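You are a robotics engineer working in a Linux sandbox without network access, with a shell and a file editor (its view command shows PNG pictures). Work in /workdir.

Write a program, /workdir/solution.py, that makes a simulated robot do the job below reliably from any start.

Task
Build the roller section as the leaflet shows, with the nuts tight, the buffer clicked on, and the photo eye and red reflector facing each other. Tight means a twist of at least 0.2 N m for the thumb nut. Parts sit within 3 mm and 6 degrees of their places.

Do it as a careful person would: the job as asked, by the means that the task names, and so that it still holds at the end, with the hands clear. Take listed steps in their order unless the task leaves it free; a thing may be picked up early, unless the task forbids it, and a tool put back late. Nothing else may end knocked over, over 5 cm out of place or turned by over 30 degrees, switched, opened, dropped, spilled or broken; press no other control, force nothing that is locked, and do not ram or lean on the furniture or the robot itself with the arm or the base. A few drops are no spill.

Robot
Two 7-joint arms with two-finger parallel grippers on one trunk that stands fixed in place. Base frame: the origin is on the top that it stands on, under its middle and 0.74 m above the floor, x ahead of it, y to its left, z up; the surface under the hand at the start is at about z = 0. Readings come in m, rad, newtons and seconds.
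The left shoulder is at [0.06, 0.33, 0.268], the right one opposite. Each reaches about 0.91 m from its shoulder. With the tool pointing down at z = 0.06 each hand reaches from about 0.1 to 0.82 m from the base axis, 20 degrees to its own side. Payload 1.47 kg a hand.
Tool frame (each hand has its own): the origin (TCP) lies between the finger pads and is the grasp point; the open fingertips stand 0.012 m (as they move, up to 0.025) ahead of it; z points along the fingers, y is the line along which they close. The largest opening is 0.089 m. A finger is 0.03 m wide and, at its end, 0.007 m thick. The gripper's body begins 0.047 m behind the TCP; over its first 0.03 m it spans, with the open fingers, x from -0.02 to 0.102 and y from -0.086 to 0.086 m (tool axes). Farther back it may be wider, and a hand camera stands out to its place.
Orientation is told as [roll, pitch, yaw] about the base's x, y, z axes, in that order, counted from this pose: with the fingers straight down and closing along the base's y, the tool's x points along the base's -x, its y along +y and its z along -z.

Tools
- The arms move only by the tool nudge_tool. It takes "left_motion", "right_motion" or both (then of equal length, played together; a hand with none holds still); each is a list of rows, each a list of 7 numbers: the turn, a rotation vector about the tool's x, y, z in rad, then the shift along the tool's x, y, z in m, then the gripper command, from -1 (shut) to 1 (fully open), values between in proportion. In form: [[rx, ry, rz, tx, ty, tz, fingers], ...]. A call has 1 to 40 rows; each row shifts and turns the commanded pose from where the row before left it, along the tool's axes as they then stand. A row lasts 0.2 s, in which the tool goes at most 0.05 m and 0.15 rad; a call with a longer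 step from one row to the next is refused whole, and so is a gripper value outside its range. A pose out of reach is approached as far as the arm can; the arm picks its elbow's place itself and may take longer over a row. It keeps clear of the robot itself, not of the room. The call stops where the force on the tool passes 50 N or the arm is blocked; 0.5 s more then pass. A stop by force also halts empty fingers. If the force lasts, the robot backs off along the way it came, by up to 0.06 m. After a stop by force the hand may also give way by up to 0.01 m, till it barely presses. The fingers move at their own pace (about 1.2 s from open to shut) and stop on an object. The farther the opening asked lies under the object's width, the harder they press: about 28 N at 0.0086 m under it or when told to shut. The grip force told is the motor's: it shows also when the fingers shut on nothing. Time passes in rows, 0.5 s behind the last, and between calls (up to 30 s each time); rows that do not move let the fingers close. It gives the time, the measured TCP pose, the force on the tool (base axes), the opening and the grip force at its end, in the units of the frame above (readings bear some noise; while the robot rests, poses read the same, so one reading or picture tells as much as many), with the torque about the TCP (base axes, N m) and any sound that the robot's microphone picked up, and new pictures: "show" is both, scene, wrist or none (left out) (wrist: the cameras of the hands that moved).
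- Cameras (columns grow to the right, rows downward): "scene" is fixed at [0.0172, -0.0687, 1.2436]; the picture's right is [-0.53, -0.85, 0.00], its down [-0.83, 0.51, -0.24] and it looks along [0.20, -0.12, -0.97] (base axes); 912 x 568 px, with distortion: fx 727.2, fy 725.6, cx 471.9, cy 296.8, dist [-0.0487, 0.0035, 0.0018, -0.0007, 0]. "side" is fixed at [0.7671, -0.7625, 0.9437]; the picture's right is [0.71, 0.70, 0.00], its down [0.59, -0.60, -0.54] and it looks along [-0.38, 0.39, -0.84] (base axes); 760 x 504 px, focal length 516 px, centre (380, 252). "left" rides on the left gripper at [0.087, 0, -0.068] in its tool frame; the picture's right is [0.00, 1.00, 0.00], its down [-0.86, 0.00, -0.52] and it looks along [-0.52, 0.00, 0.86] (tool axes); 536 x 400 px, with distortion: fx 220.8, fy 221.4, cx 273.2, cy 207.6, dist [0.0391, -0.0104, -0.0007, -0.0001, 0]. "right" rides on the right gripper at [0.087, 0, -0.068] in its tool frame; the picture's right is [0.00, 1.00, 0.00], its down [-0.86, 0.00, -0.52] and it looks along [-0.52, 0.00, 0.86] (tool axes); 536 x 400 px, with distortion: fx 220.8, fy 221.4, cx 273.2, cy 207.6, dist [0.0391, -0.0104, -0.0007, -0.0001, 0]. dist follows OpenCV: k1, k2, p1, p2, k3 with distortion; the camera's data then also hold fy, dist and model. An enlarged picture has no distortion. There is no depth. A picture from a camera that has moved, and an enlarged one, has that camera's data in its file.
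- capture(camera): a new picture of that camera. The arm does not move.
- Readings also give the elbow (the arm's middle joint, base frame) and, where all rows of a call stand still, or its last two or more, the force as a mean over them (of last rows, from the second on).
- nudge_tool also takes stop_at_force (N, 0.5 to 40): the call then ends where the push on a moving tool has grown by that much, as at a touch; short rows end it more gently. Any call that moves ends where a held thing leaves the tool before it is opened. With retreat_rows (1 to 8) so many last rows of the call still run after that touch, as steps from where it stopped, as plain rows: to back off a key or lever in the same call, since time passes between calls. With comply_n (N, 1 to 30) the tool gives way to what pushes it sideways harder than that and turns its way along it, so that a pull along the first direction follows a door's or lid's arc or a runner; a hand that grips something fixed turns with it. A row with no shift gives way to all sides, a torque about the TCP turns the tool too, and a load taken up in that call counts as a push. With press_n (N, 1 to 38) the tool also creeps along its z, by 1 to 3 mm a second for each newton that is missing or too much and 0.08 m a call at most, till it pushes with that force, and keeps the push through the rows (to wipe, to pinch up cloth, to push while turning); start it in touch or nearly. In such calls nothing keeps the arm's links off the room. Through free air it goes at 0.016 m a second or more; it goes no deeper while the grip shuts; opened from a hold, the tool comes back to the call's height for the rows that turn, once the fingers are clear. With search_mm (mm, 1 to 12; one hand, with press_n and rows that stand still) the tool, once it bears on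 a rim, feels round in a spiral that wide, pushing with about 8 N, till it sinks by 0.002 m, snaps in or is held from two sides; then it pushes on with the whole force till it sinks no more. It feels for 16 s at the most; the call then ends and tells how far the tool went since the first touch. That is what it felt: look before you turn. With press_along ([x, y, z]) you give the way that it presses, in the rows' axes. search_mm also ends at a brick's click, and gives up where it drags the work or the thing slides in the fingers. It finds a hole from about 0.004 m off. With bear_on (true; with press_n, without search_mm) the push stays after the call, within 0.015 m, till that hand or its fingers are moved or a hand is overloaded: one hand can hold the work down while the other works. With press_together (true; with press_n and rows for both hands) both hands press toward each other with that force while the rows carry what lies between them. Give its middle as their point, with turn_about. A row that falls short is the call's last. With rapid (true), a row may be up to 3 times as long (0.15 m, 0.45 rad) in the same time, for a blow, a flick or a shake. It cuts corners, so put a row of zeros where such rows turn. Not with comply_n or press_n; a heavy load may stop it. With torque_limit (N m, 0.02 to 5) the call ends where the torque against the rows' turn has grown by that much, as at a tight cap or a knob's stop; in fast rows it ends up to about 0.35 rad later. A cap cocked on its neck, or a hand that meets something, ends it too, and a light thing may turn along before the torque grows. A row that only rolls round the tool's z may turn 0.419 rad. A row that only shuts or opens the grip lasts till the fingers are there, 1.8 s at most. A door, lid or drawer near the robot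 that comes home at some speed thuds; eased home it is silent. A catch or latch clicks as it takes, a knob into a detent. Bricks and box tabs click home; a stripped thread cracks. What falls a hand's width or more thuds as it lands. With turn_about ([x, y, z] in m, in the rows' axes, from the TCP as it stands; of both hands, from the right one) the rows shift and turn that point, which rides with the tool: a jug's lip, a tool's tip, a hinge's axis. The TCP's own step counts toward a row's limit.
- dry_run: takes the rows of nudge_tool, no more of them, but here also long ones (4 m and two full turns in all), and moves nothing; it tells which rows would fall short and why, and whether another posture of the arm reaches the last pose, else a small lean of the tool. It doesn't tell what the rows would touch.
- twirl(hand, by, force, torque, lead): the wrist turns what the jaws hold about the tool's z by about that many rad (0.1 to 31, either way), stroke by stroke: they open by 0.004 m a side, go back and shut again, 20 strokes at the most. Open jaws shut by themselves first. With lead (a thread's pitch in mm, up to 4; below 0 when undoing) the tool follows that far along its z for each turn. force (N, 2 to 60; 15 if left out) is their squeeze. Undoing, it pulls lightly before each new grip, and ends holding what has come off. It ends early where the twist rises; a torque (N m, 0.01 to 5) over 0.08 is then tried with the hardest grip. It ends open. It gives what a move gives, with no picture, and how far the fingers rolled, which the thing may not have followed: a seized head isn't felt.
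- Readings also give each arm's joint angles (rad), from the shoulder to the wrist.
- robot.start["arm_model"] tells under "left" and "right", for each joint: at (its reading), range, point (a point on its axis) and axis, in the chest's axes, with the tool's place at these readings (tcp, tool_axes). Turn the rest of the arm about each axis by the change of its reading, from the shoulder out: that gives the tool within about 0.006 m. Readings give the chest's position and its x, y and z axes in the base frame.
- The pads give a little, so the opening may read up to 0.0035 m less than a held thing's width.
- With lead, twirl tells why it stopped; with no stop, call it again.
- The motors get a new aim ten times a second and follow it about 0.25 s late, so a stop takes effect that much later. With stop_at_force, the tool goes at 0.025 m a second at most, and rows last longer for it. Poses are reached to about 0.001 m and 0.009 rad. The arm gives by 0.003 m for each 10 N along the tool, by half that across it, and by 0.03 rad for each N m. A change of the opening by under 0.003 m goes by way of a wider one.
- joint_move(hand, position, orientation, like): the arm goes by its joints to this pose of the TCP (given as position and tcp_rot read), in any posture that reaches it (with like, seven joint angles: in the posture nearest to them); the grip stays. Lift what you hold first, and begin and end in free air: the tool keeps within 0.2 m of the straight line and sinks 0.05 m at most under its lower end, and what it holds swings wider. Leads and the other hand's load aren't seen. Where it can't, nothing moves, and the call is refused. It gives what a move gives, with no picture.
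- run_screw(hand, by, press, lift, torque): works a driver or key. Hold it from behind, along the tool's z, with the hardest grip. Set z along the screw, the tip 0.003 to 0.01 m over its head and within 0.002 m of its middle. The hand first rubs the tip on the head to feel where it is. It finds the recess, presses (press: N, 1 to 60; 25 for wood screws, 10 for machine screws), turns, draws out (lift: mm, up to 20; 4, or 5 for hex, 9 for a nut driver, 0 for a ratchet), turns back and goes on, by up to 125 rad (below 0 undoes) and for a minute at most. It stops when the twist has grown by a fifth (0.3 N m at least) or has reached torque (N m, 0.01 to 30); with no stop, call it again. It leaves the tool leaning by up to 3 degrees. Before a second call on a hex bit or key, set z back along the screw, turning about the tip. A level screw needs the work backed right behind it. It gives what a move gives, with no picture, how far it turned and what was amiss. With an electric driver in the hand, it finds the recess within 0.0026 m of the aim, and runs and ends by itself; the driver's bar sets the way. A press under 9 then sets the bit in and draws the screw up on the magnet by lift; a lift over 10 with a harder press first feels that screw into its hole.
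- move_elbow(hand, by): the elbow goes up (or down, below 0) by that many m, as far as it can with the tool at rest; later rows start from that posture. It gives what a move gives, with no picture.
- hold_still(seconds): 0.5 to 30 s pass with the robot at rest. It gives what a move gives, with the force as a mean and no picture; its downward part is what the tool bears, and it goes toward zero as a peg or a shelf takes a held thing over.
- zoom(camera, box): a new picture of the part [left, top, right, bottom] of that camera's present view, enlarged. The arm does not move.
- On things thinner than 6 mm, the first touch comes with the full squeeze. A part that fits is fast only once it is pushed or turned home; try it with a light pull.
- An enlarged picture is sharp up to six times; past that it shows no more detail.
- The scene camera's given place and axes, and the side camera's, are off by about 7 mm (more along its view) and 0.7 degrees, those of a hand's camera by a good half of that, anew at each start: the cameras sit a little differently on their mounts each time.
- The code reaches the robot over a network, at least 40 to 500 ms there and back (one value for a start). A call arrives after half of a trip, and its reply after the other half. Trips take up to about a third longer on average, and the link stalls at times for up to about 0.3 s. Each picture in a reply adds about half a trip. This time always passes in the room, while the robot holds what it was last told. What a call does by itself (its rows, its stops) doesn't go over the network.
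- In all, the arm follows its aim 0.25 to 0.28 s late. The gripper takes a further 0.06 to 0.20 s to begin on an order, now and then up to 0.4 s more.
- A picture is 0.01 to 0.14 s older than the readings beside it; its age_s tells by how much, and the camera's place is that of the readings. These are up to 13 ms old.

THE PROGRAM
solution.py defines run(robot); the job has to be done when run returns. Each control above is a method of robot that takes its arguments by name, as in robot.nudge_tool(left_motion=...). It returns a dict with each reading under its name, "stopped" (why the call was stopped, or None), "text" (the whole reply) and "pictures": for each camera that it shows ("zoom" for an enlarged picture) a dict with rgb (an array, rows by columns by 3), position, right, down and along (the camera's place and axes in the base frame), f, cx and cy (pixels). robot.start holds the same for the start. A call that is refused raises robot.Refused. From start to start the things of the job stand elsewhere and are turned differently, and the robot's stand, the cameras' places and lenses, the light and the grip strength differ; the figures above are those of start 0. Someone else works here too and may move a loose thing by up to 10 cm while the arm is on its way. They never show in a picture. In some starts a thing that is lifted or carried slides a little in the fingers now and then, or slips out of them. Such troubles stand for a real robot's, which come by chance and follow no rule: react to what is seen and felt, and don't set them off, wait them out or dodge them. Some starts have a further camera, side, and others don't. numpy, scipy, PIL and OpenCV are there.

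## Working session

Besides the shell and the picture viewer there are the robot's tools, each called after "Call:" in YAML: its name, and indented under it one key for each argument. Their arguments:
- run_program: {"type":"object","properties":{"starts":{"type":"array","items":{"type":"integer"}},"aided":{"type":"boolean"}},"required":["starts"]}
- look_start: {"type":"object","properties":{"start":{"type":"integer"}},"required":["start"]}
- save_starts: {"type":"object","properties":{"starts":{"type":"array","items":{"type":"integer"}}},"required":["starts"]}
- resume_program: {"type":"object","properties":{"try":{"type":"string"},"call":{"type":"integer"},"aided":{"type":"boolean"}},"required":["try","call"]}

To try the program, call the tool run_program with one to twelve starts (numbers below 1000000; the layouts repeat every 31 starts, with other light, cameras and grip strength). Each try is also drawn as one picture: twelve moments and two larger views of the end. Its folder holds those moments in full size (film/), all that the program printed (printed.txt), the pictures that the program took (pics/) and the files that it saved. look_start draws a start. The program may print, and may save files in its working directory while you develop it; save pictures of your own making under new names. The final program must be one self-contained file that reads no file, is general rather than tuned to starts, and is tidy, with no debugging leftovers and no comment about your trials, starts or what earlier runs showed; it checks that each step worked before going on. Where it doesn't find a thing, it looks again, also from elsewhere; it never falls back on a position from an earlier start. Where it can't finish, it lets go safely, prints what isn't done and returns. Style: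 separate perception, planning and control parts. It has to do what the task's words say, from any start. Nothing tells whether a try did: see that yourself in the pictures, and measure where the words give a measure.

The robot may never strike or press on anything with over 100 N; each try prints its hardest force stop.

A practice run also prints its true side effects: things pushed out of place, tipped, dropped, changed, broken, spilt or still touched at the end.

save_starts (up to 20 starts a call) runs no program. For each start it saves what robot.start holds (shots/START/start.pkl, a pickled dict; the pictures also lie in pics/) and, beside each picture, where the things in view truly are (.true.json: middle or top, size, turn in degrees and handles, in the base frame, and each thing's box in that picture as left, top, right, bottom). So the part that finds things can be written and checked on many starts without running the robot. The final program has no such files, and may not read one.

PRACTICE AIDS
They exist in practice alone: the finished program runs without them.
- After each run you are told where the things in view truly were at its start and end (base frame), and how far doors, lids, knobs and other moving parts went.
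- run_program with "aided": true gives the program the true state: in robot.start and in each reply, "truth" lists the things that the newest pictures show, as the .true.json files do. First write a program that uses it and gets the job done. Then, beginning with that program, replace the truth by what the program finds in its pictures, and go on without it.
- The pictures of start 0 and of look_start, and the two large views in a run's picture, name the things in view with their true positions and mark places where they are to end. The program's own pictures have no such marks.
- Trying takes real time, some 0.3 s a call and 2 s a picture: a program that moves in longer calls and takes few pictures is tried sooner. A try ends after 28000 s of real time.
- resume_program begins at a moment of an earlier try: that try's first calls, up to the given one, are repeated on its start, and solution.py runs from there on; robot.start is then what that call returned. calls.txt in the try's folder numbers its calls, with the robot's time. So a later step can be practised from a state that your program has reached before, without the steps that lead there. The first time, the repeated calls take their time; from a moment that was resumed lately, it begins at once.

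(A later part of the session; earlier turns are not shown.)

```bash
cd /workdir && cat src/25_robot.py src/30_camera.py
```

```text
# ======================================================================================================================
# The robot's body
# ======================================================================================================================

WIDEST = 88.9 * MM
FINGERS_DOWN = np.diag([-1.0, 1.0, -1.0, 1.0])
SHOULDERS = {"left": np.array([0.06, 0.33, 0.268]), "right": np.array([0.06, -0.33, 0.268])}
OUTWARD = {"left": 1, "right": -1}
WRIST_BEHIND, WRIST_ASIDE = 0.247, 0.076
FINGER_BOXES = 4
CAMERA_MOUNT = shift(0.087, 0.0, -0.0675) @ turn(y=-0.5434) @ turn(z=np.pi / 2)


def other(hand):
    return HANDS[1 - HANDS.index(hand)]


def tip_reach(opening):
    """How far the fingertips stand ahead of the TCP."""
    return np.sqrt(0.055 ** 2 - (opening / 2 - 0.009) ** 2) - 0.030


@lru_cache(maxsize=None)
def hand_boxes(opening_mm):
    """The hand as boxes, each a lower and an upper corner in the tool's axes: the fingers first, then the rest."""
    half, tip = opening_mm / 2, tip_reach(opening_mm * MM) / MM
    side = [((-15, 15), (half, half + 11), (tip - 38, tip)), ((-15, 15), (half, half + 24), (tip - 52, tip - 38)),
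            ((-18, 18), (half, 50 + 0.6 * half), (-50, tip - 52))]
    sides = [ranges for x, (y0, y1), z in side for ranges in ((x, (y0, y1), z), (x, (-y1, -y0), z))]
    body = [((-27, 27), (-60 - 0.6 * half, 60 + 0.6 * half), (-85, -47)), ((-40, 40), (-54, 54), (-170, -85)),
            ((-58, -34), (-15, 15), (-120, -80)), ((20, 113), (-20, 20), (-104, -62)), ((-46, 46), (-46, 46), (-300, -170))]
    return np.array(sides + body).transpose(0, 2, 1) * MM


@lru_cache(maxsize=None)
def finger_shape(opening_mm):
    """The parts of the hand that its own camera sees."""
    return Shape([box(*corners.T / MM) for corners in hand_boxes(opening_mm)[:7]], step=0.05)


def stand_shape():
    solids = [lathe(0, 0, [(0, 53), (48, 53)], sides=12), lathe(0, 0, [(48, 30), (80, 30)], sides=8),
              box((-110, 76), 60, (78, 100)), lathe(-7, 0, [(100, 20), (700, 20)], sides=8)]
    for x, y, _ in np.array(list(SHOULDERS.values())) / MM:
        solids += [lathe(x, y, [(0, 66), (16, 66)], sides=12), lathe(x, y, [(16, 53), (330, 53)], sides=12)]
    return Shape(solids, step=6 * MM)


STAND = stand_shape()
SHOULDER_SWEEP = Shape([lathe(x / MM, y / MM, [(170, 115), (620, 115)], sides=12) for x, y, _ in SHOULDERS.values()], step=0.01)


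# ======================================================================================================================
# Perception: pictures, and how well a shape in a pose explains them
# ======================================================================================================================

BEIGE = np.array([1.03, 1.0, 0.81])
LIKELY, SURE = 0.35, 0.55


def band(values, low, high, soft):
    return np.clip(np.minimum(values - low, high - values) / soft + 0.5, 0.0, 1.0)


TINTS = {
    "plain": lambda hue, sat, val: band(sat, -1, 0.155, 0.04),
    "steel": lambda hue, sat, val: np.maximum(band(sat, -1, 0.17, 0.04), band(val, 0, 0.55, 0.2) * band(sat, -1, 0.45, 0.1)),
    "shiny": lambda hue, sat, val: band(sat, -1, 0.19, 0.04) * band(val, 0.5, 9, 0.2),
    "grey": lambda hue, sat, val: band(sat, -1, 0.175, 0.04) * band(val, 0.22, 0.9, 0.12),
    "white": lambda hue, sat, val: band(sat, -1, 0.16, 0.04) * band(val, 0.6, 9, 0.2),
    "black": lambda hue, sat, val: band(val, -1, 0.55, 0.12) * band(sat, -1, 0.5, 0.1),
    "red": lambda hue, sat, val: band((hue + 60) % 360, 40, 75, 5) * band(sat, 0.4, 2, 0.15),
    "orange": lambda hue, sat, val: band(hue, 15, 35, 5) * band(sat, 0.48, 2, 0.12),
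    "wood": lambda hue, sat, val: band(hue, 24, 43, 5) * band(sat, 0.3, 0.6, 0.06),
    "gold": lambda hue, sat, val: band(hue, 36, 72, 5) * band(sat + 0.25 * np.clip(val - 1, 0, 1), 0.48, 2, 0.1),
    "yellow": lambda hue, sat, val: band(hue, 46, 68, 5) * band(sat, 0.42, 2, 0.1),
    "blue": lambda hue, sat, val: band(hue, 190, 245, 15) * band(sat, 0.22, 2, 0.1),
    "table": lambda hue, sat, val: band(hue, 42, 60, 5) * band(sat, 0.165, 0.29, 0.03),
}


@dataclass(eq=False)
class Camera:
    """A hand's camera: where it sits on the tool, how its picture is shifted, and how it renders the table's colour."""
    mount: np.ndarray = field(default_factory=CAMERA_MOUNT.copy)
    skew: np.ndarray = field(default_factory=lambda: np.zeros(2))
    table_colour: np.ndarray = field(default_factory=BEIGE.copy)


@dataclass(eq=False)
class Thing:
    kind: Kind
    pose: np.ndarray
    score: float = 1.0


class View:
    """An enlarged picture from a hand's camera, with the tool's pose and opening at that moment."""

    def __init__(self, picture, camera, tool, opening):
        self.rgb, self.camera, self.tool = picture["rgb"], camera, tool
        self.focal, self.centre = picture["f"], np.array([picture["cx"], picture["cy"]]) - 0.5
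        self.fingers = finger_shape(2 * round(opening / MM / 2))
        self.size = np.array(self.rgb.shape[1::-1])
        self._tints, self._grain = {}, (None, None)

    @property
    def pose(self):
        return self.tool @ self.camera.mount

    @property
    def eye(self):
        return self.pose[:3, 3]

    def project(self, points):
        local = moved(inverse(self.pose), points)
        return (local[..., :2] / np.maximum(local[..., 2:], 1e-3) + self.camera.skew) * self.focal + self.centre

    def frames(self, pixels, border=3):
        return ((pixels > border) & (pixels < self.size - 1 - border)).all(axis=-1)

    def pixel_size(self, point):
        return max(moved(inverse(self.pose), point)[2], 0.05) / self.focal

    def sees(self, points, blockers=()):
        """Which points are in the picture and not behind the fingers, the robot's stand or the given things."""
        seen = self.frames(self.project(points))
        for shape, pose in [(self.fingers, self.tool), (STAND, np.eye(4))] + [(t.kind.shape, t.pose) for t in blockers]:
            if seen.any():
                back = inverse(pose)
                seen[seen] = ~shape.hides(moved(back, points[seen]), moved(back, self.eye), 0.0)
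        return seen

    @cached_property
    def light(self):
        return cv2.GaussianBlur(((np.arange(256, dtype=np.float32) / 255) ** 2.2)[self.rgb], (0, 0), 0.6)

    @cached_property
    def directions(self):
        picture = cv2.GaussianBlur(np.log(self.rgb + np.float32(25)), (0, 0), 0.8)
        dx, dy = (cv2.Sobel(picture, cv2.CV_32F, *order, scale=1 / 8) for order in ((1, 0), (0, 1)))
        steps = np.dstack([(dx * dx - dy * dy).mean(axis=2), 2 * (dx * dy).mean(axis=2)])
        return steps / (np.linalg.norm(steps, axis=2, keepdims=True) + 0.02 ** 2)

    def grain(self, blur):
        """The edges as a field of doubled directions, so that a blurred copy still tells an edge's direction."""
        if self._grain[0] != blur:
            self._grain = blur, cv2.GaussianBlur(self.directions, (0, 0), max(0.8, 0.6 * blur))
        return self._grain[1]

    @cached_property
    def colours(self):
        """Hue in degrees, saturation, and brightness against the table's, with the camera's cast taken out."""
        balanced = cv2.GaussianBlur(self.rgb.astype(np.float32), (0, 0), 1.0) + 1
        balanced *= (BEIGE / self.camera.table_colour).astype(np.float32)
        hue, saturation, value = cv2.split(cv2.cvtColor(balanced, cv2.COLOR_RGB2HSV))
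        table = value[(np.abs(hue - 50) < 20) & (np.abs(saturation - 0.21) < 0.05)]
        return hue, saturation, value / np.clip(np.percentile(table, 65) if table.size > 5000 else 150, 90, 230)

    def tint(self, name):
        """How much each pixel looks like this colour, from 0 to 1."""
        if name not in self._tints:
            self._tints[name] = TINTS[name](*self.colours).astype(np.float32)
        return self._tints[name]


def sample(image, pixels, border=cv2.BORDER_REPLICATE):
    pixels = np.asarray(pixels, np.float32)
    return cv2.remap(image, pixels.reshape(len(pixels), -1, 2), None, cv2.INTER_LINEAR, borderMode=border).reshape(
        pixels.shape[:-1] + image.shape[2:])


def doubled(normals):
    """Directions in a picture with their angles doubled, so that opposite ones are the same."""
    return np.stack([normals[..., 0] ** 2 - normals[..., 1] ** 2, 2 * normals.prod(axis=-1)], axis=-1)


def balance(camera, views):
    """Takes the most common pale yellowish colour in front of the robot as the table's."""
    spots = np.array(list(itertools.product(np.arange(0.1, 0.55, 0.01), np.arange(-0.45, 0.45, 0.01), [0.0])))
    colours = np.vstack([sample(cv2.blur(view.rgb, (5, 5)), pixels[view.frames(pixels)]) for view in views
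                         for pixels in [view.project(spots)] if view.frames(pixels).any()]) + 1.0
    ratios = np.log(colours / colours[:, 1:2])
    ratios = ratios[(colours[:, 1] > 70) & (np.abs(ratios - np.log(BEIGE)).max(axis=1) < 0.25)]
    mode = np.array([np.median(ratios[:, 0]), 0.0, np.percentile(ratios[:, 2], 30)])
    for width in (0.06, 0.04, 0.03, 0.03):
        mode = np.average(ratios, axis=0, weights=np.exp(-0.5 * ((ratios - mode) ** 2).sum(axis=1) / width ** 2) + 1e-12)
    camera.table_colour = np.exp(mode)


class Outline:
    """The edge points of a shape that one view should show, and where the picture has edges near them."""

    def __init__(self, view, shape, pose, blockers, most):
        self.view = view
        eye = moved(inverse(pose), view.eye)
        sight = eye - shape.edge_points
        first, second = (shape.first * sight).sum(axis=1) > 0, (shape.second * sight).sum(axis=1) > 0
        chosen = np.flatnonzero((first ^ second) | (first & second & shape.sharp))
        chosen = chosen[::max(1, int(view.frames(view.project(moved(pose, shape.edge_points[chosen]))).sum()) // most)]
        chosen = chosen[~shape.hides(shape.edge_points[chosen], eye, -0.2 * MM)]
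        weights = np.where((first ^ second)[chosen], 1.0, 0.5) * shape.edge_weights[chosen]
        seen = view.sees(moved(pose, shape.edge_points[chosen]), blockers)
        self.share = weights[seen].sum() / max(weights.sum(), 1.0)
        self.points, self.tangents = shape.edge_points[chosen[seen]], shape.tangents[chosen[seen]]
        self.weights = weights[seen]

    def project(self, pose):
        pixels = self.view.project(moved(pose, self.points))
        along = unit(self.view.project(moved(pose, self.points + 0.5 * MM * self.tangents)) - pixels)
        return pixels, along[:, ::-1] * (-1, 1)

    def match(self, pose, reach):
        """Looks across each edge, within this distance, for the nearest clear step in the picture."""
        pixels, self.normals = self.project(pose)
        self.pixel = self.view.pixel_size(moved(pose, self.points.mean(axis=0)))
        self.reach = float(np.clip(reach / self.pixel, 2.0, 16.0))
        offsets = np.arange(-np.ceil(self.reach) - 1.5, np.ceil(self.reach) + 1.6, 0.5)
        line = pixels[:, None] + offsets[:, None] * self.normals[:, None]
        sideways = (self.normals[:, ::-1] * (1, -1))[:, None]
        profile = sum(sample(self.view.light, line + side * sideways) for side in (-1.2, 0, 1.2)) / 3
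        step = np.sqrt(((profile[:, 4:] - profile[:, :-4]) ** 2).mean(axis=2))
        contrast = step / ((profile[:, 4:] + profile[:, :-4]).mean(axis=2) / 2 + 0.02)
        offsets = offsets[2:-2]
        peaks = (step[:, 1:-1] >= step[:, :-2]) & (step[:, 1:-1] > step[:, 2:])
        clear = peaks * (contrast ** 2 / (contrast ** 2 + 0.12 ** 2))[:, 1:-1]
        best = (clear * np.exp(-(offsets[1:-1] / self.reach) ** 2)).argmax(axis=1)
        rows = np.arange(len(pixels))
        before, at, after = (step[rows, best + k] for k in range(3))
        found = offsets[best + 1] + np.clip(0.25 * (before - after) / np.minimum(before - 2 * at + after, -1e-9), -0.5, 0.5)
        self.targets = (pixels * self.normals).sum(axis=1) + found
        aligned = (unit(sample(self.view.directions, pixels + found[:, None] * self.normals)) * doubled(self.normals)).sum(axis=1)
        self.clear = clear[rows, best] * np.clip(0.2 + 1.2 * aligned, 0.0, 1.0)

    def equations(self, pose):
        """The misses in pixels, their weights, and their slopes along shifts of the points in the camera's frame."""
        local = moved(inverse(self.view.pose) @ pose, self.points)
        misses = (self.view.project(moved(pose, self.points)) * self.normals).sum(axis=1) - self.targets
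        depth = np.maximum(local[:, 2:], 1e-3)
        slopes = np.column_stack([self.normals, -(self.normals * local[:, :2] / depth).sum(axis=1)]) * self.view.focal / depth
        noise = max(0.5, 0.3 * MM / self.pixel, self.reach / 4)
        weights = self.weights * self.clear / (noise ** 2 + misses ** 2) / max(1.0, len(misses) / 40) ** 0.5
        return misses, weights, slopes, local

    def pose_slopes(self, pose, slopes, axes):
        """The slopes along the thing's shifts and turns about these axes through its origin."""
        slopes = slopes @ self.view.pose[:3, :3].T @ axes
        return np.column_stack([slopes, np.cross(self.points @ pose[:3, :3].T @ axes, slopes)])

    def support(self, pose):
        """The share of the outline that lies on edges of the picture."""
        self.match(pose, 1.2 * MM)
        misses = self.equations(pose)[0]
        near = np.exp(-0.5 * (misses / max(0.9, 0.6 * MM / self.pixel)) ** 2)
        return float(np.average(self.clear * near, weights=self.weights))


def outlines(shape, pose, views, blockers, most=3, points=260):
    """The outlines in those views that show the most of the shape."""
    corners = moved(pose, shape.face_points[::max(1, len(shape.face_points) // 40)])
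    framed = sorted(views, key=lambda view: -view.frames(view.project(corners)).mean())
    found = [Outline(view, shape, pose, blockers, points) for view in framed[:most] if view.frames(view.project(corners)).any()]
    return [outline for outline in found if len(outline.points) >= 10 and outline.share > 0.08]


def nudged(pose, values, axes):
    return pose_of(pose[:3, 3] + axes @ values[:3], turn(*axes @ values[3:])[:3, :3] @ pose[:3, :3])


def resting(distance=10 * MM, angle=0.3):
    """How freely a thing that stands on something level may differ from a guess: three shifts and three turns."""
    return np.array([distance, distance, 1e-6, 1e-6, 1e-6, angle])


def fit(shape, guess, views, blockers=(), freedom=resting(), axes=np.eye(3), reaches=(4, 2.5, 1.5, 1)):
    """The pose near the guess in which the shape's edges best meet the pictures', and its outlines there."""
    values, pose, lines = np.zeros(6), guess, []
    for index, reach in enumerate(reaches):
        if index % 2 == 0:
            lines = outlines(shape, pose, views, blockers)
        for line in lines:
            line.match(pose, reach * MM)
        for _ in range(2):
            matrix, vector = np.eye(6), -values / freedom
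            for line in lines:
                misses, weights, slopes, _ = line.equations(pose)
                slopes = line.pose_slopes(pose, slopes, axes) * freedom
                matrix, vector = matrix + slopes.T @ (slopes * weights[:, None]), vector - slopes.T @ (weights * misses)
            values = values + np.linalg.solve(matrix, vector) * freedom
            pose = nudged(guess, values, axes)
    return pose, lines
```

```bash
cd /workdir && cat src/32_find.py
```

```text
def snap(shape, guess, views, blockers, distance, angle, keep=1, axes=np.eye(3)):
    """The poses in which edges best run along the outline, from a grid of shifts along the first two of the axes
    and turns about the third."""
    step = max(1.2 * MM, distance / 7)
    steps = np.arange(-np.ceil(distance / step), np.ceil(distance / step) + 1) * step
    shifts = np.array(list(itertools.product(steps, steps))) @ axes[:, :2].T
    arm = np.linalg.norm(shape.corners @ guess[:3, :3].T @ axes[:, :2], axis=1).max()
    angles = np.linspace(-angle, angle, 2 * int(np.ceil(angle * arm / (2 * step))) + 1)
    poses, totals, lines, drawn_at = [], [], [], np.inf
    for yaw in angles:
        pose = nudged(guess, np.array([0, 0, 0, 0, 0, yaw]), axes)
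        if abs(yaw - drawn_at) > 0.3:
            lines, drawn_at = outlines(shape, pose, views, blockers, 2, 90), yaw
        total = np.zeros(len(shifts))
        for line in lines:
            grain = sample(line.view.grain(round(step / line.view.pixel_size(pose[:3, 3]))),
                           line.view.project(moved(pose, line.points) + shifts[:, None]), cv2.BORDER_CONSTANT)
            total += (grain * doubled(line.project(pose)[1])).sum(axis=2) @ line.weights
        poses.append(pose)
        totals.append(total / max(sum(line.weights.sum() for line in lines), 1.0))
    totals = np.reshape(totals, (len(angles), len(steps), len(steps)))
    peaks = np.flatnonzero(totals == maximum_filter(totals, 3, mode="nearest"))
    peaks = peaks[np.argsort(-totals.ravel()[peaks])[:keep]]
    return [shift(*shifts[peak % len(shifts)]) @ poses[peak // len(shifts)] for peak in peaks]


def colour_support(shape, pose, views, blockers):
    """How well the faces that the views show have their colours."""
    found = {}
    for view in views:
        eye = moved(inverse(pose), view.eye)
        chosen = np.flatnonzero(((unit(eye - shape.face_points) * shape.face_normals).sum(axis=1) > 0.5) & (shape.face_tints != ""))
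        chosen = chosen[::max(1, len(chosen) // 200)]
        chosen = chosen[~shape.hides(shape.face_points[chosen], eye, -0.2 * MM)]
        chosen = chosen[view.sees(moved(pose, shape.face_points[chosen]), blockers)]
        for tint in set(shape.face_tints[chosen]):
            points = moved(pose, shape.face_points[chosen[shape.face_tints[chosen] == tint]])
            found.setdefault(tint, []).extend(sample(view.tint(tint), view.project(points)))
    if not found:
        return 0.0
    return float(np.average([np.mean(values) for values in found.values()], weights=[len(v) ** 0.5 for v in found.values()]))


def edge_support(pose, lines):
    """The share of the outlines that lies on edges; the views that show the most and the clearest count the most."""
    if not lines:
        return 0.0
    supports = np.array([line.support(pose) for line in lines])
    return float(np.average(supports, weights=np.array([line.share for line in lines]) ** 2 * (supports + 0.2)))


def judged(kind, pose, lines, blockers):
    """The thing in this pose, scored from 0 to 1 by its edges, its colours and how much of it is seen."""
    colours = colour_support(kind.shape, pose, [line.view for line in lines], blockers) if kind.tint else 1.0
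    seen = sum(line.share for line in lines) / kind.enough
    return Thing(kind, pose, edge_support(pose, lines) / kind.clarity * min(1.0, colours / 0.75) * min(1.0, seen))


def surest(things):
    return max(things, key=lambda thing: thing.score)


def refined(kind, guess, views, blockers, distance=6 * MM, angle=0.06, keep=1):
    """The best of the resting poses round a guess."""
    return surest(judged(kind, *fit(kind.shape, pose, views, blockers, reaches=(2.5, 1.5, 1)), blockers)
                  for pose in snap(kind.shape, guess, views, blockers, distance, angle, keep))


class Map:
    """A grid on a level plane, onto which pictures are thrown."""

    def __init__(self, low, high, cell=3 * MM):
        self.low, self.high, self.cell = np.array(low), np.array(high), cell
        self.size = tuple(int(n) for n in (self.high - self.low) / cell)

    def around(self, point, distance):
        """The part of the map near a point."""
        point = np.clip(point[:2], self.low, self.high)
        return Map(np.maximum(self.low, point - distance), np.minimum(self.high, point + distance), self.cell)

    def evidence(self, views, masks, tint, height):
        """From -1 where the views don't show the colour to 1 where they do; 0 where they show nothing."""
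        total, weight = np.zeros(self.size[::-1], np.float32), np.full(self.size[::-1], 0.05, np.float32)
        plane = np.array([[self.cell, 0, self.low[0]], [0, self.cell, self.low[1]], [0, 0, height], [0, 0, 1]])
        for view, mask in zip(views, masks):
            lens = np.column_stack([np.eye(3)[:, :2] * view.focal, [*(view.centre + view.camera.skew * view.focal), 1]])
            warp = dict(M=lens @ inverse(view.pose)[:3] @ plane, dsize=self.size, flags=cv2.INTER_LINEAR | cv2.WARP_INVERSE_MAP)
            total += cv2.warpPerspective((2 * view.tint(tint) - 1) * mask, **warp)
            weight += cv2.warpPerspective(mask, **warp)
        return total / weight

    def free_space(self, points):
        """How far each cell is from the nearest of the points, as seen from above."""
        cells = np.round((points[:, :2] - self.low) / self.cell).astype(int)
        cells = cells[((cells >= 0) & (cells < self.size)).all(axis=1)]
        empty = np.ones(self.size[::-1], np.uint8)
        empty[cells[:, 1], cells[:, 0]] = 0
        empty = cv2.morphologyEx(empty, cv2.MORPH_OPEN, np.ones((11, 11), np.uint8))
        return cv2.distanceTransform(empty, cv2.DIST_L2, 5) * np.float32(self.cell)

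    def stencil(self, polygons, yaw):
        """Positive over the turned polygons and negative just round them."""
        half = int(max(np.linalg.norm(polygon, axis=1).max() for polygon in polygons) / self.cell) + 5
        inside = np.zeros((2 * half + 1, 2 * half + 1), np.uint8)
        for polygon in polygons:
            corners = (polygon @ turn(z=yaw)[:2, :2].T / self.cell + half) * 16
            cv2.fillConvexPoly(inside, cv2.convexHull(corners.astype(np.int32)), 1, shift=4)
        around = cv2.dilate(inside, np.ones((7, 7), np.uint8)) - cv2.dilate(inside, np.ones((3, 3), np.uint8))
        return (inside / inside.sum() - around / around.sum()).astype(np.float32) / 2

    def matches(self, evidence, polygons, period):
        """Yields places and turns at which the polygons fit the evidence, the best first."""
        arm = max(np.linalg.norm(polygon, axis=1).max() for polygon in polygons)
        yaws = np.linspace(0, period, int(np.ceil(period * arm / (3 * self.cell))), endpoint=False)
        best, best_yaw = np.zeros_like(evidence), np.zeros_like(evidence)
        for yaw in yaws:
            response = cv2.filter2D(evidence, -1, self.stencil(polygons, yaw), borderType=cv2.BORDER_CONSTANT)
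            best_yaw[response > best] = yaw
            best = np.maximum(best, response)
        while best.max() > 0.18:
            row, column = np.unravel_index(best.argmax(), best.shape)
            cv2.circle(best, (int(column), int(row)), int(max(4, min(0.25 * arm, 0.02) / self.cell)), 0.0, -1)
            yield flat_pose(*(self.low + self.cell * np.array([column, row])), best_yaw[row, column])


WITHIN_REACH = Map((-0.1, -0.95), (0.85, 0.95))


def unexplained(view, things):
    """1 where a picture shows neither the robot nor one of these things."""
    mask = np.ones(view.size[::-1], np.float32)
    for shape, pose in [(view.fingers, view.tool), (STAND, np.eye(4))] + [(t.kind.shape, t.pose) for t in things]:
        for solid in shape.solids:
            corners = moved(pose, solid.points)
            if (moved(inverse(view.pose), corners)[:, 2] > 0.01).any():
                cv2.fillConvexPoly(mask, cv2.convexHull(np.clip(view.project(corners), -2e4, 2e4).astype(np.int32)), 0.0)
    return mask


def laid(kind, attitude, level=0.0):
    """The pose of a part that rests in this attitude on a level above the origin."""
    return shift(z=level - moved(attitude, kind.shape.corners)[:, 2].min()) @ attitude


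def standing(kind, pose):
    """The same pose of a part, told right side up where it is the same upside down."""
    return pose @ FLIP if kind.flips and pose[2, 2] < -0.9 else pose


def ground_levels(kind, position, known):
    """The levels on which a part might rest at this position."""
    levels = [0.0, RACK_LEVEL] if kind in ROLLERS and not any(thing.kind is RACK for thing in known) else [0.0]
    for thing in known:
        local, shape = moved(inverse(thing.pose), position)[:2], thing.kind.shape
        if (local > shape.low[:2]).all() and (local < shape.high[:2]).all():
            if thing.kind is PLATE:
                levels = [PLATE_TOP * MM]
            elif thing.kind is RACK and kind in ROLLERS:
                levels = [RACK_LEVEL]
    return levels


def grounded(kind, seed, attitude, views, known, distance, angle, keep=1):
    """The best pose near a spot of the map for a part that rests there in this attitude."""
    thing = surest(refined(kind, seed @ laid(kind, attitude, level), views, known, distance, angle, keep)
                   for level in ground_levels(kind, seed[:3, 3], known))
    return best_of_lookalikes(thing, views, known) if thing.score > 0.15 else thing


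def best_of_lookalikes(thing, views, blockers):
    """A slotted thing looks much the same one slot further on, and a cube of a part when turned, so these are tried too."""
    kind, middle = thing.kind, moved(thing.pose, thing.kind.shape.middle)
    if kind in (RAIL, RACK):
        poses = [thing.pose @ shift(way * SLOT_PITCH) for way in (1, -1)]
    elif kind in (EYE, REFLECTOR):
        poses = [shift(*middle) @ spin @ shift(*-middle) @ thing.pose for spin in spins(4)[1:]]
    else:
        return thing
    best = surest([thing] + [refined(kind, pose, views, blockers, 4 * MM, 0.0) for pose in poses])
    return best_of_lookalikes(best, views, blockers) if best is not thing and kind in (RAIL, RACK) else best


def spot_under(pose):
    return flat_pose(*pose[:2, 3], yaw_of(pose))


def find_parts(kind, views, known, count, area, attitudes=(np.eye(4),)):
    """Up to this many parts of a kind that are not among the known things, the surest first."""
    masks = [unexplained(view, [thing for thing in known if thing.kind is not RACK]) for view in views]
    rivals = [thing for thing in known if thing.kind not in (RACK, PLATE)] if kind is not RACK else []
    found = []
    for attitude in attitudes:
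        tint, solids = ("shiny", HIGHLIGHT) if kind is STEEL_ROLLER else (kind.tint, kind.shape.solids)
        tinted = [moved(laid(kind, attitude), solid.points) for solid in solids if solid.tint == tint]
        low, high = np.percentile(np.vstack(tinted)[:, 2], [0, 100])
        evidence = np.minimum(*(area.evidence(views, masks, tint, low + share * (high - low)) for share in (0.4, 0.8)))
        period = 2 * np.pi / (kind.spin if attitude[2, 2] > 0.9 else 1)
        turning = (min(0.25, 0.018 / kind.shape.radius), 3 if kind is STEEL_ROLLER else 1) if kind.shape.radius > 0.035 else (0.0, 1) if period < 1 else (period / 2, 4)
        seeds = list(itertools.islice(area.matches(evidence, [points[:, :2] for points in tinted], period), 3 * count + 3))
        sure = []
        while seeds and len(sure) < count:
            seed = seeds.pop(0)
            if any(overlap(Thing(kind, seed @ laid(kind, attitude)), thing) for thing in sure):
                continue
            thing = grounded(kind, seed, attitude, views, known + sure, 10 * MM, *turning)
            if thing.score > LIKELY and not any(overlap(thing, rival) for rival in rivals + sure):
                if kind in ROLLERS and not any(overlap(thing, earlier) for earlier in found):
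                    seeds += [spot_under(thing.pose) @ shift(y=way * SLOT_PITCH) for way in (1, -1)]
                found.append(thing)
                sure += [thing] if thing.score > SURE else []
    chosen = []
    for thing in sorted(found, key=lambda thing: -thing.score):
        if not any(overlap(thing, better) for better in chosen):
            chosen.append(thing)
    return chosen[:count]


def overlap(first, second):
    """Whether two things would take up the same room."""
    if np.linalg.norm(first.pose[:3, 3] - second.pose[:3, 3]) > 2 * (first.kind.shape.radius + second.kind.shape.radius):
        return False
    shape = first.kind.shape
    inner = moved(inverse(second.pose) @ first.pose, shape.face_points - 2.5 * MM * shape.face_normals)
    return bool((second.kind.shape.distance(inner) < 0).mean() > 0.04)


def find_plate(views):
    """The plate, found by its grey face and then, either way round, by its outline in the views that show it best."""
    area = Map(WITHIN_REACH.low, WITHIN_REACH.high, 6 * MM)
    evidence = area.evidence(views, [unexplained(view, []) for view in views], "plain", PLATE_TOP * MM)
    best = Thing(PLATE, np.eye(4), 0.0)
    for seed in itertools.islice(area.matches(evidence, [PLATE.shape.solids[0].points[:, :2]], np.pi), 8):
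        for guess in (seed, seed @ turn(z=np.pi)):
            for line in outlines(PLATE.shape, guess, views, [], 2):
                if line.share > 0.3:
                    best = surest([best, refined(PLATE, guess, [line.view], [], 25 * MM, 0.1)])
        if best.score > SURE:
            break
    return best if best.score > LIKELY else None


def find_table(views):
    """The table top: it ends at the first long straight edge on either side of the robot."""
    limits = []
    for side in (-1, 1):
        ys = side * np.arange(0.40, WITHIN_REACH.high[1], 0.004)
        points = np.array([[(x, y, 0.0) for x in np.arange(-0.05, 0.75, 0.01)] for y in ys])
        total, count = np.zeros(points.shape[:2]), np.zeros(points.shape[:2])
        for view in views:
            pixels = view.project(points)
            along = unit(view.project(points + (MM, 0, 0)) - pixels)
            agreement = -(sample(view.grain(3), pixels) * doubled(along)).sum(axis=-1)
            total, count = total + view.frames(pixels) * agreement, count + view.frames(pixels)
        support = (total / np.maximum(count, 1)).sum(axis=1) / np.maximum((count > 0).sum(axis=1), 40)
        edges = ys[support > max(0.42, 0.7 * support.max())]
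        limits.append(edges[0] if len(edges) else ys[-1])
    return Map((WITHIN_REACH.low[0], limits[0]), (WITHIN_REACH.high[0], limits[1]))


def find_leaflet(views, plate, table):
    """The leaflet, found by the patch of the table that its foot covers. It faces the robot."""
    area = Map((0.25, table.low[1]), (1.0, table.high[1]), 6 * MM)
    covered = -area.evidence(views, [unexplained(view, [plate]) for view in views], "table", 0.0)
    foot = LEAFLET.shape.solids[1].points[:, :2]
    for seed in area.matches(covered, [foot - foot.mean(axis=0)], np.pi):
        guess = flat_pose(*seed[:2, 3], wrapped(yaw_of(seed), np.pi)) @ shift(*-foot.mean(axis=0))
        if abs(yaw_of(guess)) < 0.8 and not overlap(plate, Thing(LEAFLET, guess)):
            return surest([Thing(LEAFLET, guess, LIKELY), refined(LEAFLET, guess, views, [plate], 14 * MM, 0.05)])
    return None


def calibrate(things, views, loose=False):
    """Adjusts the cameras' mounts and the resting things' poses together, so that all views agree.

    With loose, the mounts may be far off, and each view first finds the things for itself."""
    cameras = list(dict.fromkeys(view.camera for view in views))
    first_thing = 8 * len(cameras)
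    freedom = np.concatenate([[5 * MM] * 3 + [0.008] * 3 + [0.006] * 2] * len(cameras) + [resting(20 * MM)] * len(things))
    values = np.zeros(len(freedom))
    for camera, own in zip(cameras, values[:first_thing].reshape(-1, 8)):
        error = inverse(CAMERA_MOUNT) @ camera.mount
        own[:] = [*error[:3, 3], *rotation_vector(error), *camera.skew]
    for round_index, reach in enumerate((3, 2.5, 1.5, 1)):
        lines = []
        for index, thing in enumerate(things):
            shape, others = thing.kind.shape, [t for t in things if t is not thing]
            for line in outlines(shape, thing.pose, views, others, len(views)):
                pose = thing.pose
                if loose and round_index == 0:
                    pose = snap(shape, pose, [line.view], others, 20 * MM, 0.04)[0]
                    pose = fit(shape, pose, [line.view], others, np.array([0.01, 0.01, 0.006, 0.01, 0.01, 0.02]))[0]
                    if line.share < 0.25 or line.support(pose) < 0.5:
                        continue
                line.match(pose, reach * MM)
                lines.append((index, line))
        for _ in range(6 if round_index == 0 else 2):
            matrix, vector = np.eye(len(values)), -values / freedom
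            for index, line in lines:
                misses, weights, slopes, local = line.equations(things[index].pose)
                columns = np.r_[8 * cameras.index(line.view.camera) + np.arange(8), first_thing + 6 * index + np.arange(6)]
                slopes = np.column_stack([-slopes, -np.cross(local, slopes), line.normals * line.view.focal,
                                          line.pose_slopes(things[index].pose, slopes, np.eye(3))]) * freedom[columns]
                matrix[np.ix_(columns, columns)] += slopes.T @ (slopes * weights[:, None])
                vector[columns] -= slopes.T @ (weights * misses)
            step = np.linalg.solve(matrix, vector) * freedom
            values[:first_thing] += step[:first_thing]
            for camera, own in zip(cameras, values[:first_thing].reshape(-1, 8)):
                camera.mount, camera.skew = CAMERA_MOUNT @ twist(own), own[6:].copy()
            for thing, own in zip(things, step[first_thing:].reshape(-1, 6)):
                thing.pose = nudged(thing.pose, own, np.eye(3))
```

```bash
cd /workdir && cat src/34_scene.py src/40_plan.py
```

```text
class Scene:
    """What is known to stand on the table. Parts that are built in are kept by their places on the plate."""

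    def __init__(self, plate, views):
        self.plate, self.built, self.loose = plate, [], []
        self.table = find_table(views)
        self.leaflet = find_leaflet(views, plate, self.table)

    @property
    def assembly(self):
        return [self.plate] + [Thing(step.kind, self.plate.pose @ step.place) for step in self.built]

    @property
    def things(self):
        return self.assembly + ([self.leaflet] if self.leaflet else []) + self.loose

    def without(self, thing):
        return [each for each in self.things if each is not thing]

    def lacking(self, kind):
        return kind.count - sum(thing.kind is kind for thing in self.things)

    def add_parts(self, views, kinds, area=None, fallen=False):
        """Looks in these views for the parts of these kinds that are not yet known."""
        for kind in kinds:
            if self.lacking(kind) > 0:
                attitudes = (np.eye(4), *(kind.fallen if fallen else ()))
                self.loose += find_parts(kind, views, self.things, self.lacking(kind), area or self.table, attitudes)

    def take_stock(self, views):
        """Finds all loose things. The rollers hide the rack, and the rack tells how high they lie, so they come twice."""
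        self.add_parts(views, (RAIL, BAR, *ROLLERS, RACK))
        rollers = [thing for thing in self.loose if thing.kind in ROLLERS]
        for roller in rollers:
            again = grounded(roller.kind, spot_under(roller.pose), np.eye(4), views, self.without(roller), 8 * MM, 0.03)
            roller.pose, roller.score = again.pose, again.score
        self.loose = [thing for thing in self.loose if thing not in rollers or thing.score > SURE]
        self.add_parts(views, PARTS)

    def follow(self, thing, view):
        """A loose thing as this view shows it near its known pose, or None if too little of it is in view."""
        others = self.without(thing)
        lines = outlines(thing.kind.shape, thing.pose, [view], others)
        if not lines or lines[0].share < 0.6:
            return None
        now = judged(thing.kind, *fit(thing.kind.shape, thing.pose, [view], others, resting(4 * MM, 0.1)), others)
        if now.score < SURE:
            now = surest([now, refined(thing.kind, thing.pose, [view], others, 12 * MM, 0.15)])
        return best_of_lookalikes(now, [view], others) if thing.kind in (EYE, REFLECTOR) else now

    def refresh(self, view):
        """Brings the loose things in this view up to date, and returns those that have gone from their places."""
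        gone = []
        for thing in list(self.loose):
            now = self.follow(thing, view)
            if now and now.score > 0.42:
                thing.pose, thing.score = now.pose, now.score
            elif now and now.score < 0.25 and thing.kind is not RACK:
                self.loose.remove(thing)
                gone.append(thing)
        return gone

    def confirm(self, thing, view):
        """Whether a close view, which may show only a piece of a loose thing, has it in its known pose."""
        others = self.without(thing)
        pose, lines = fit(thing.kind.shape, thing.pose, [view], others, resting(2 * MM, 0.03), reaches=(2.5, 1.5, 1))
        print("  near", thing.kind.name, round(edge_support(pose, lines) / thing.kind.clarity, 2), [round(l.share, 2) for l in lines], np.round((pose - thing.pose)[:2, 3] / MM, 1))
        if edge_support(pose, lines) < 0.45 * thing.kind.clarity or gap(pose, thing.pose)[0] > 4 * MM:
            return False
        thing.pose = between(thing.pose, pose, 0.5)
        return True

    def refresh_plate(self, views, also=(), far=False):
        """Follows shifts of the plate, by all that is built on it. Tells whether it was recognised."""
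        kind, before, others = assembly_kind(tuple(self.built)), self.plate.pose, self.loose + list(also)
        now = judged(kind, *fit(kind.shape, before, views, others, resting(3 * MM, 0.015)), others)
        if now.score < SURE:
            guesses = [before, *(snap(kind.shape, before, views, others, 0.11, 0.6, 5) if far else ())]
            now = surest([now] + [refined(kind, guess, views, others, 20 * MM, 0.1) for guess in guesses])
        print("  plate", round(now.score, 2), np.round((now.pose - before)[:2, 3] / MM, 1))
        if now.score > 0.42:
            self.plate.pose = now.pose
        return now.score > 0.42

    def find_built(self, step, views):
        """A built-in part as these views show it at its place."""
        others = [thing for thing in self.things if not np.array_equal(thing.pose, self.plate.pose @ step.place)]
        freedom = np.array([4 * MM, 4 * MM, 2 * MM, 0.02, 0.02, 0.1])
        guesses = [self.plate.pose @ shift(z=height * MM) @ step.place for height in ((0, 6) if step.kind is NUT else (0,))]
        return surest(judged(step.kind, *fit(step.kind.shape, guess, views, others, freedom), others) for guess in guesses)


def find_in_hand(kind, guess, view):
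    """A gripped part near a guess: it may have slid along the pads and turned between them."""
    axes = view.tool[:3, [2, 0, 1]]
    freedom = np.array([4 * MM, 4 * MM, 1.5 * MM, 0.02, 0.02, 0.1])
    best = judged(kind, *fit(kind.shape, guess, [view], (), freedom, axes, (2.5, 1.5, 1, 1)), ())
    for pose in snap(kind.shape, guess, [view], (), 14 * MM, 0.45, 2, axes):
        slid = judged(kind, *fit(kind.shape, pose, [view], (), freedom, axes, (1.5, 1, 1)), ())
        best = slid if slid.score > 1.1 * best.score else best
    return best


# ======================================================================================================================
# Planning: reach, clearance, routes, and which hand takes which part where
# ======================================================================================================================

TRAVEL_HEIGHT, LONG_PART_HEIGHT, SURVEY_HEIGHT, LOWEST_HOVER = 0.17, 0.25, 0.36, 0.145
ROW_SHIFT, ROW_TURN = 0.045, 0.14
MOST_ROLL = 2.6
AMPLE = 0.03


def to_polar(hand, tool):
    """The tool's reach, bearing and height about the shoulder, the wrist's roll, and the tool's lean (two numbers)."""
    offset = tool[:2, 3] - SHOULDERS[hand][:2]
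    bearing = np.arctan2(offset[1], offset[0])
    local = turn(z=-bearing) @ tool @ FINGERS_DOWN
    lean = unit(np.cross(UP, local[:3, 2])) * np.arccos(np.clip(local[2, 2], -1.0, 1.0))
    return np.array([np.linalg.norm(offset), bearing, tool[2, 3], wrapped(yaw_of(turn(*-lean) @ local) - np.pi), *lean[:2]])


def from_polar(hand, polar):
    reach, bearing, height, roll, *lean = polar
    return flat_pose(*SHOULDERS[hand][:2], bearing, height) @ shift(reach) @ turn(*lean) @ turn(z=roll + np.pi) @ FINGERS_DOWN


def stretch(hand, tool):
    """How far the wrist is from the shoulder."""
    wrist = tool[:3, 3] - WRIST_BEHIND * tool[:3, 2] - SHOULDERS[hand]
    along = wrist @ tool[:3, 2]
    return float(np.hypot(along, np.linalg.norm(wrist - along * tool[:3, 2]) - WRIST_ASIDE))


def in_reach(hand, tool):
    return 0.15 < stretch(hand, tool) < 0.615


def strain(hand, tool):
    """A cost for poses near the limits of the arm, infinite beyond them."""
    _, bearing, _, roll, *_ = to_polar(hand, tool)
    if not in_reach(hand, tool) or abs(roll) > MOST_ROLL or abs(bearing) > 2.0:
        return np.inf
    length = stretch(hand, tool)
    return 0.1 * abs(roll) + 2 * max(0.0, abs(roll) - 2.1) + 15 * max(0.0, length - 0.55, 0.2 - length)


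def hover_over(hand, tool, kind):
    """Where the hand waits and looks before it goes to this pose, or None if it can't get high enough."""
    hover = tool @ shift(z=-0.1)
    for height in np.arange(LONG_PART_HEIGHT if kind in (RAIL, BAR) else TRAVEL_HEIGHT, LOWEST_HOVER, -0.02):
        hover[2, 3] = height
        if in_reach(hand, hover):
            return hover
    return None


class Room:
    """The things in the way, as points."""

    def __init__(self, things, shapes=(STAND,)):
        self.points = np.vstack([shape.skin for shape in shapes] + [moved(thing.pose, thing.kind.shape.skin) for thing in things])

    def clearances(self, pose, boxes):
        """How far each of the boxes (lower and upper corners in this pose's axes) is from things and from the table."""
        middles, halves = boxes.mean(axis=1), (boxes[:, 1] - boxes[:, 0]) / 2
        heights = moved(pose, middles)[:, 2] - halves @ np.abs(pose[2, :3])
        local = moved(inverse(pose), self.points[self.points[:, 2] > heights.min() - AMPLE])
        local = local[((local > boxes[:, 0].min(axis=0) - AMPLE) & (local < boxes[:, 1].max(axis=0) + AMPLE)).all(axis=1)]
        outside = np.maximum(np.abs(local[:, None] - middles) - halves, 0.0)
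        return np.sqrt((outside * outside).sum(axis=2).min(axis=0, initial=AMPLE ** 2)), heights

    def round_hand(self, tool, opening):
        """The clearance of the fingers, and that of the rest of the hand."""
        distances, heights = self.clearances(tool, hand_boxes(round(opening / MM)))
        fingers = distances[:FINGER_BOXES].min() if heights[:FINGER_BOXES].min() > 0.9 * MM else 0.0
        return fingers, min(distances[FINGER_BOXES:].min(), heights[FINGER_BOXES:].min())

    def round_part(self, kind, pose):
        return self.clearances(pose, np.array([[kind.shape.low, kind.shape.high]]))[0][0]


SHOULDER_ROOM = Room([], [SHOULDER_SWEEP])


def route(room, hand, start, end, opening, load=None):
    """Tool poses between two polar ones along which the hand and its load keep clear, or None."""
    def clearance(tool):
        if not in_reach(hand, tool):
            return 0.0
        spaces = [*room.round_hand(tool, opening)]
        if load:
            spaces += [each.round_part(load.kind, tool @ inverse(load.hold)) for each in (room, SHOULDER_ROOM)]
        return min(spaces)

    wanted = max(3 * MM, min([16 * MM] + [clearance(from_polar(hand, polar)) - 2 * MM for polar in (start, end)]))
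    for height, reach, rolls in itertools.product((0.0, 0.23, 0.3, SURVEY_HEIGHT), (None, 0.45, 0.33), range(3)):
        first, last = start.copy(), end.copy()
        for corner in (first, last):
            corner[0], corner[2] = reach or corner[0], max(corner[2], height)
        middle = (first + last) / 2
        middle[3] = (middle[3], start[3], end[3])[rolls]
        poses = polar_path(hand, [start, first, middle, last, end])
        if all(clearance(tool) >= wanted for tool in poses[:-1]):
            return poses
    return None


def polar_path(hand, corners):
    """Tool poses a row apart along straight lines in polar coordinates."""
    poses = []
    for a, b in zip(corners, corners[1:]):
        change = b - a
        rows = max(np.linalg.norm([change[0], change[1] * max(a[0], b[0]), change[2]]) / ROW_SHIFT,
                   np.linalg.norm([change[1] + change[3], *change[4:]]) / ROW_TURN)
        count = int(np.ceil(rows * 1.02 - 1e-6))
        poses += [from_polar(hand, a + change * (k + 1) / count) for k in range(count)]
    return poses or [from_polar(hand, corners[-1])]


def upright(kind, pose):
    return pose[2, 2] > 0.9 or (kind.flips and pose[2, 2] < -0.9)


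def extent(kind, pose, direction):
    """Where a part in this pose begins and ends along a direction."""
    along = moved(pose, kind.shape.corners) @ direction
    return along.min(), along.max()


def closing_directions(kind, pose):
    """The level directions along which the fingers can close on a part, each with a cost."""
    if upright(kind, pose) and kind.spin >= 4:
        return [((pose @ spin)[:3, 1], 0.0) for spin in spins(kind.spin)]
    return [(way * pose[:3, axis], 0.0 if axis == 1 else 1.0) for axis in range(3) for way in (1, -1)
            if abs(pose[2, axis]) < 0.5 and kind.shape.high[axis] - kind.shape.low[axis] < WIDEST - 4 * MM]


def quarter_turns(kind, pose, most=3):
    """How often a part must be picked up and laid on another face before it stands upright."""
    if upright(kind, pose):
        return 0
    if most == 0 or np.ptp(extent(kind, pose, UP)) > 0.1:
        return np.inf
    return 1 + min((quarter_turns(kind, turn(*direction * np.pi / 2) @ pose, most - 1)
                    for direction, _ in closing_directions(kind, pose)), default=np.inf)


@dataclass(eq=False)
class Grasp:
    """A way to hold a part: hold is the tool's pose in the part's axes, and tip the quarter turn that is to follow."""
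    kind: Kind
    hold: np.ndarray
    width: float
    cost: float
    tip: float = 0.0


def grasp_on(kind, pose, closing, lean, offset, tip=0.0):
    """The grasp with the fingers closing along this direction and leaning about it, or None if the pads would miss.

    The fingers are raised where they would touch the ground, now or after the part is tipped."""
    axes = pose_of(rotation=np.column_stack([np.cross(closing, -UP), closing, -UP])) @ turn(y=lean)
    across, forward = axes[:3, 0], axes[:3, 2]
    near, far = extent(kind, pose, closing)
    depth = kind.depth if lean == 0 and upright(kind, pose) else max(kind.depth, 7 * MM)
    tips = pose[:3, 3] + closing * ((near + far) / 2 - pose[:3, 3] @ closing) + depth * forward + offset * across
    for up in (UP, turn(*-tip * closing)[:3, 2]):
        lowest = tips @ up - 0.015 * abs(across @ up)
        tips = tips + up * max(0.0, extent(kind, pose, up)[0] + 2 * MM - lowest)
    tool = shift(*(tips - tip_reach(far - near) * forward)) @ axes
    skin = moved(inverse(tool) @ pose, kind.shape.skin)
    if (tip_reach(far - near) - skin[np.abs(skin[:, 0]) < 0.012, 2]).max(initial=0.0) < 7 * MM:
        return None
    return Grasp(kind, inverse(pose) @ tool, far - near, 3 * abs(lean) * (tip == 0) + 50 * abs(offset), tip)


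def grasps_on(thing, leaning):
    """The grasps from above; with leaning, those from a slant. A fallen part gets those that bring it nearer upright."""
    kind, pose = thing.kind, thing.pose
    turns = quarter_turns(kind, pose)
    for closing, cost in closing_directions(kind, pose):
        closing = unit(closing * (1, 1, 0))
        if turns == 0:
            offsets = kind.offsets if cost == 0 else (0.0,)
            ways = itertools.product(np.radians([-30, -15, 15, 30, 45] if leaning else [0]), offsets, [0.0])
        else:
            ways = [(np.radians(lean) - max(tip, 0.0), 0.0, tip) for tip in (np.pi / 2, -np.pi / 2) for lean in (55, 62)
                    if leaning and quarter_turns(kind, turn(*closing * tip) @ pose) < turns]
        for lean, offset, tip in ways:
            grasp = grasp_on(kind, pose, closing, lean, offset, tip)
            if grasp:
                grasp.cost += cost
                yield grasp


@dataclass(eq=False)
class Access:
    """How a hand gets to a tool pose: from which hover and direction, and how wide its open fingers are there."""
    hand: str
    tool: np.ndarray
    hover: np.ndarray
    back: np.ndarray
    opening: float
    cost: float

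    def before(self, tool, distance):
        return shift(*distance * self.back) @ tool


@dataclass(eq=False)
class Transfer:
    """One hand takes a thing and brings it to a target pose: its place, or a spot from which it can go on."""
    thing: Thing
    grasp: Grasp
    pick: Access
    put: Access
    target: np.ndarray
    final: bool

    @property
    def cost(self):
        return self.grasp.cost + self.pick.cost + self.put.cost


PICK_GAPS, RELEASE_GAPS = np.array([12, 8, 5, 3.5, 2.4, 1.6]) * MM, np.array([5, 2.5]) * MM
NEAR, NEARER = 0.06, 0.032


def access(room, hand, grasp, pose, gaps, least):
    """The way to a part in this pose with the best of the fingers' gaps, or None where there is no room for it."""
    tool = pose @ grasp.hold
    cost, hover = strain(hand, tool), hover_over(hand, tool, grasp.kind)
    if cost == np.inf or hover is None:
        return None
    openings = np.minimum(WIDEST, grasp.width + 2 * gaps)
    (fingers, body), opening = max(((room.round_hand(tool, opening), float(opening)) for opening in openings),
                                   key=lambda entry: min(entry[0][0], entry[0][1] / 3))
    if fingers < least or body < 5 * MM:
        return None
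    for back in (UP, -tool[:3, 2]):
        way = (shift(*NEARER / 2 * back) @ tool, shift(*NEARER * back) @ tool, shift(*NEAR * back) @ tool, hover)
        spaces = np.min([room.round_hand(above, opening) for above in way], axis=0)
        if spaces[0] >= least and spaces[1] >= 5 * MM:
            crowding = 3 * max(0.0, 1 - fingers / gaps[1]) + 3 * max(0.0, 1 - min(body, spaces[1]) / (20 * MM))
            crowding += 2 * (SHOULDER_ROOM.round_hand(tool, opening)[1] < 2 * MM)
            return Access(hand, tool, hover, back, opening, cost + crowding)
    return None


def picking(room, hand, grasp, pose):
    """Rollers lie close together, but they are round and guide the fingers in."""
    return access(room, hand, grasp, pose, PICK_GAPS, (0.2 if grasp.kind in ROLLERS else 2) * MM)


class Planner:
    """Lists the transfers that bring a step's part to its place, or nearer to it, the best first."""

    def __init__(self, scene, step, busy_hand):
        self.scene, self.step, self.busy_hand = scene, step, busy_hand
        self.room = Room(scene.things)
        self.parts = [thing for thing in scene.loose if thing.kind is step.kind]
        self.places = [scene.plate.pose @ step.place @ spin for spin in spins(step.kind.spin)]
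        self._placings = {}

    def transfers(self):
        yield from self._best_first(self._direct(thing, self.room) for thing in self.parts)
        for leaning in (False, True):
            picks = [(thing, grasp, pick) for thing in self.parts for grasp in grasps_on(thing, leaning)
                     for pick in (picking(self.room, hand, grasp, thing.pose) for hand in HANDS) if pick]
            for thing, grasp, pick in sorted(picks, key=lambda entry: entry[1].cost + entry[2].cost):
                yield from itertools.islice(self.set_downs(thing, grasp, pick), 1)

    def _best_first(self, groups):
        return sorted((transfer for group in groups for transfer in group),
                      key=lambda transfer: transfer.cost + 0.3 * (transfer.pick.hand != self.busy_hand))

    def placing(self, hand, grasp, place):
        key = hand, (place @ grasp.hold).round(4).tobytes()
        if key not in self._placings:
            self._placings[key] = access(self.room, hand, grasp, place, RELEASE_GAPS, 0.2 * MM)
        return self._placings[key]

    def _direct(self, thing, room):
        """The transfers that take a part straight to its place, one for each grasp and hand."""
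        for grasp in grasps_on(thing, False):
            for hand in HANDS:
                puts = [(put, place) for place in self.places for put in [self.placing(hand, grasp, place)] if put]
                pick = puts and picking(room, hand, grasp, thing.pose)
                if pick:
                    yield Transfer(thing, grasp, pick, *min(puts, key=lambda entry: entry[0].cost), True)

    def set_downs(self, thing, grasp, pick):
        """The transfers to free spots on the table from which a hand can go on."""
        kind, others = thing.kind, self.scene.without(thing)
        attitude = turn(*pick.tool[:3, 1] * grasp.tip) @ pose_of(rotation=thing.pose[:3, :3])
        for target in itertools.islice(self._spots(others, kind, attitude, pick.hand, grasp), 40):
            there = Thing(kind, standing(kind, target))
            room = Room(others + [there])
            put = access(room, pick.hand, grasp, target, RELEASE_GAPS, 4 * MM)
            if put and (not upright(kind, target) or any(onward.cost < 6 for onward in self._direct(there, room))):
                yield Transfer(thing, grasp, pick, put, target, False)

    def _spots(self, others, kind, attitude, hand, grasp):
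        """Poses of a part on the table, those with the most room and the easiest reach first."""
        area = Map((0.1, max(self.scene.table.low[1] + 0.05, -0.6)), (0.62, min(self.scene.table.high[1] - 0.05, 0.6)), 4 * MM)
        free = area.free_space(Room(others).points)
        hands = [each for each in HANDS if in_reach(each, shift(z=0.1) @ self.places[0] @ FINGERS_DOWN)]
        places = np.array(list(itertools.product(*(np.arange(low, high, 0.02) for low, high in zip(area.low, area.high)))))
        reaches = {each: np.linalg.norm(places - SHOULDERS[each][:2], axis=1) for each in HANDS}
        awkward = {each: 15 * np.maximum(np.abs(reach - 0.43) - 0.13, 0.0) for each, reach in reaches.items()}
        costs = awkward[hand] + np.min([awkward[each] for each in hands or HANDS], axis=0)
        found = []
        for yaw in np.arange(0, 2 * np.pi, np.pi / 8):
            rest = turn(z=yaw - yaw_of(attitude @ grasp.hold)) @ laid(kind, attitude)
            outline = moved(rest, kind.shape.skin[::max(1, len(kind.shape.skin) // 120)])[:, :2]
            spaces = sample(free, (places[:, None] + outline - area.low) / area.cell, cv2.BORDER_CONSTANT).min(axis=1)
            total = np.where(spaces > 0.012, costs + 40 * np.maximum(0.06 - spaces, 0.0), np.inf)
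            for index in np.argsort(total)[:8]:
                target = shift(*places[index]) @ rest
                found.append((total[index] + strain(hand, target @ grasp.hold), target))
        return [target for cost, target in sorted(found, key=lambda entry: entry[0]) if cost < np.inf]
```

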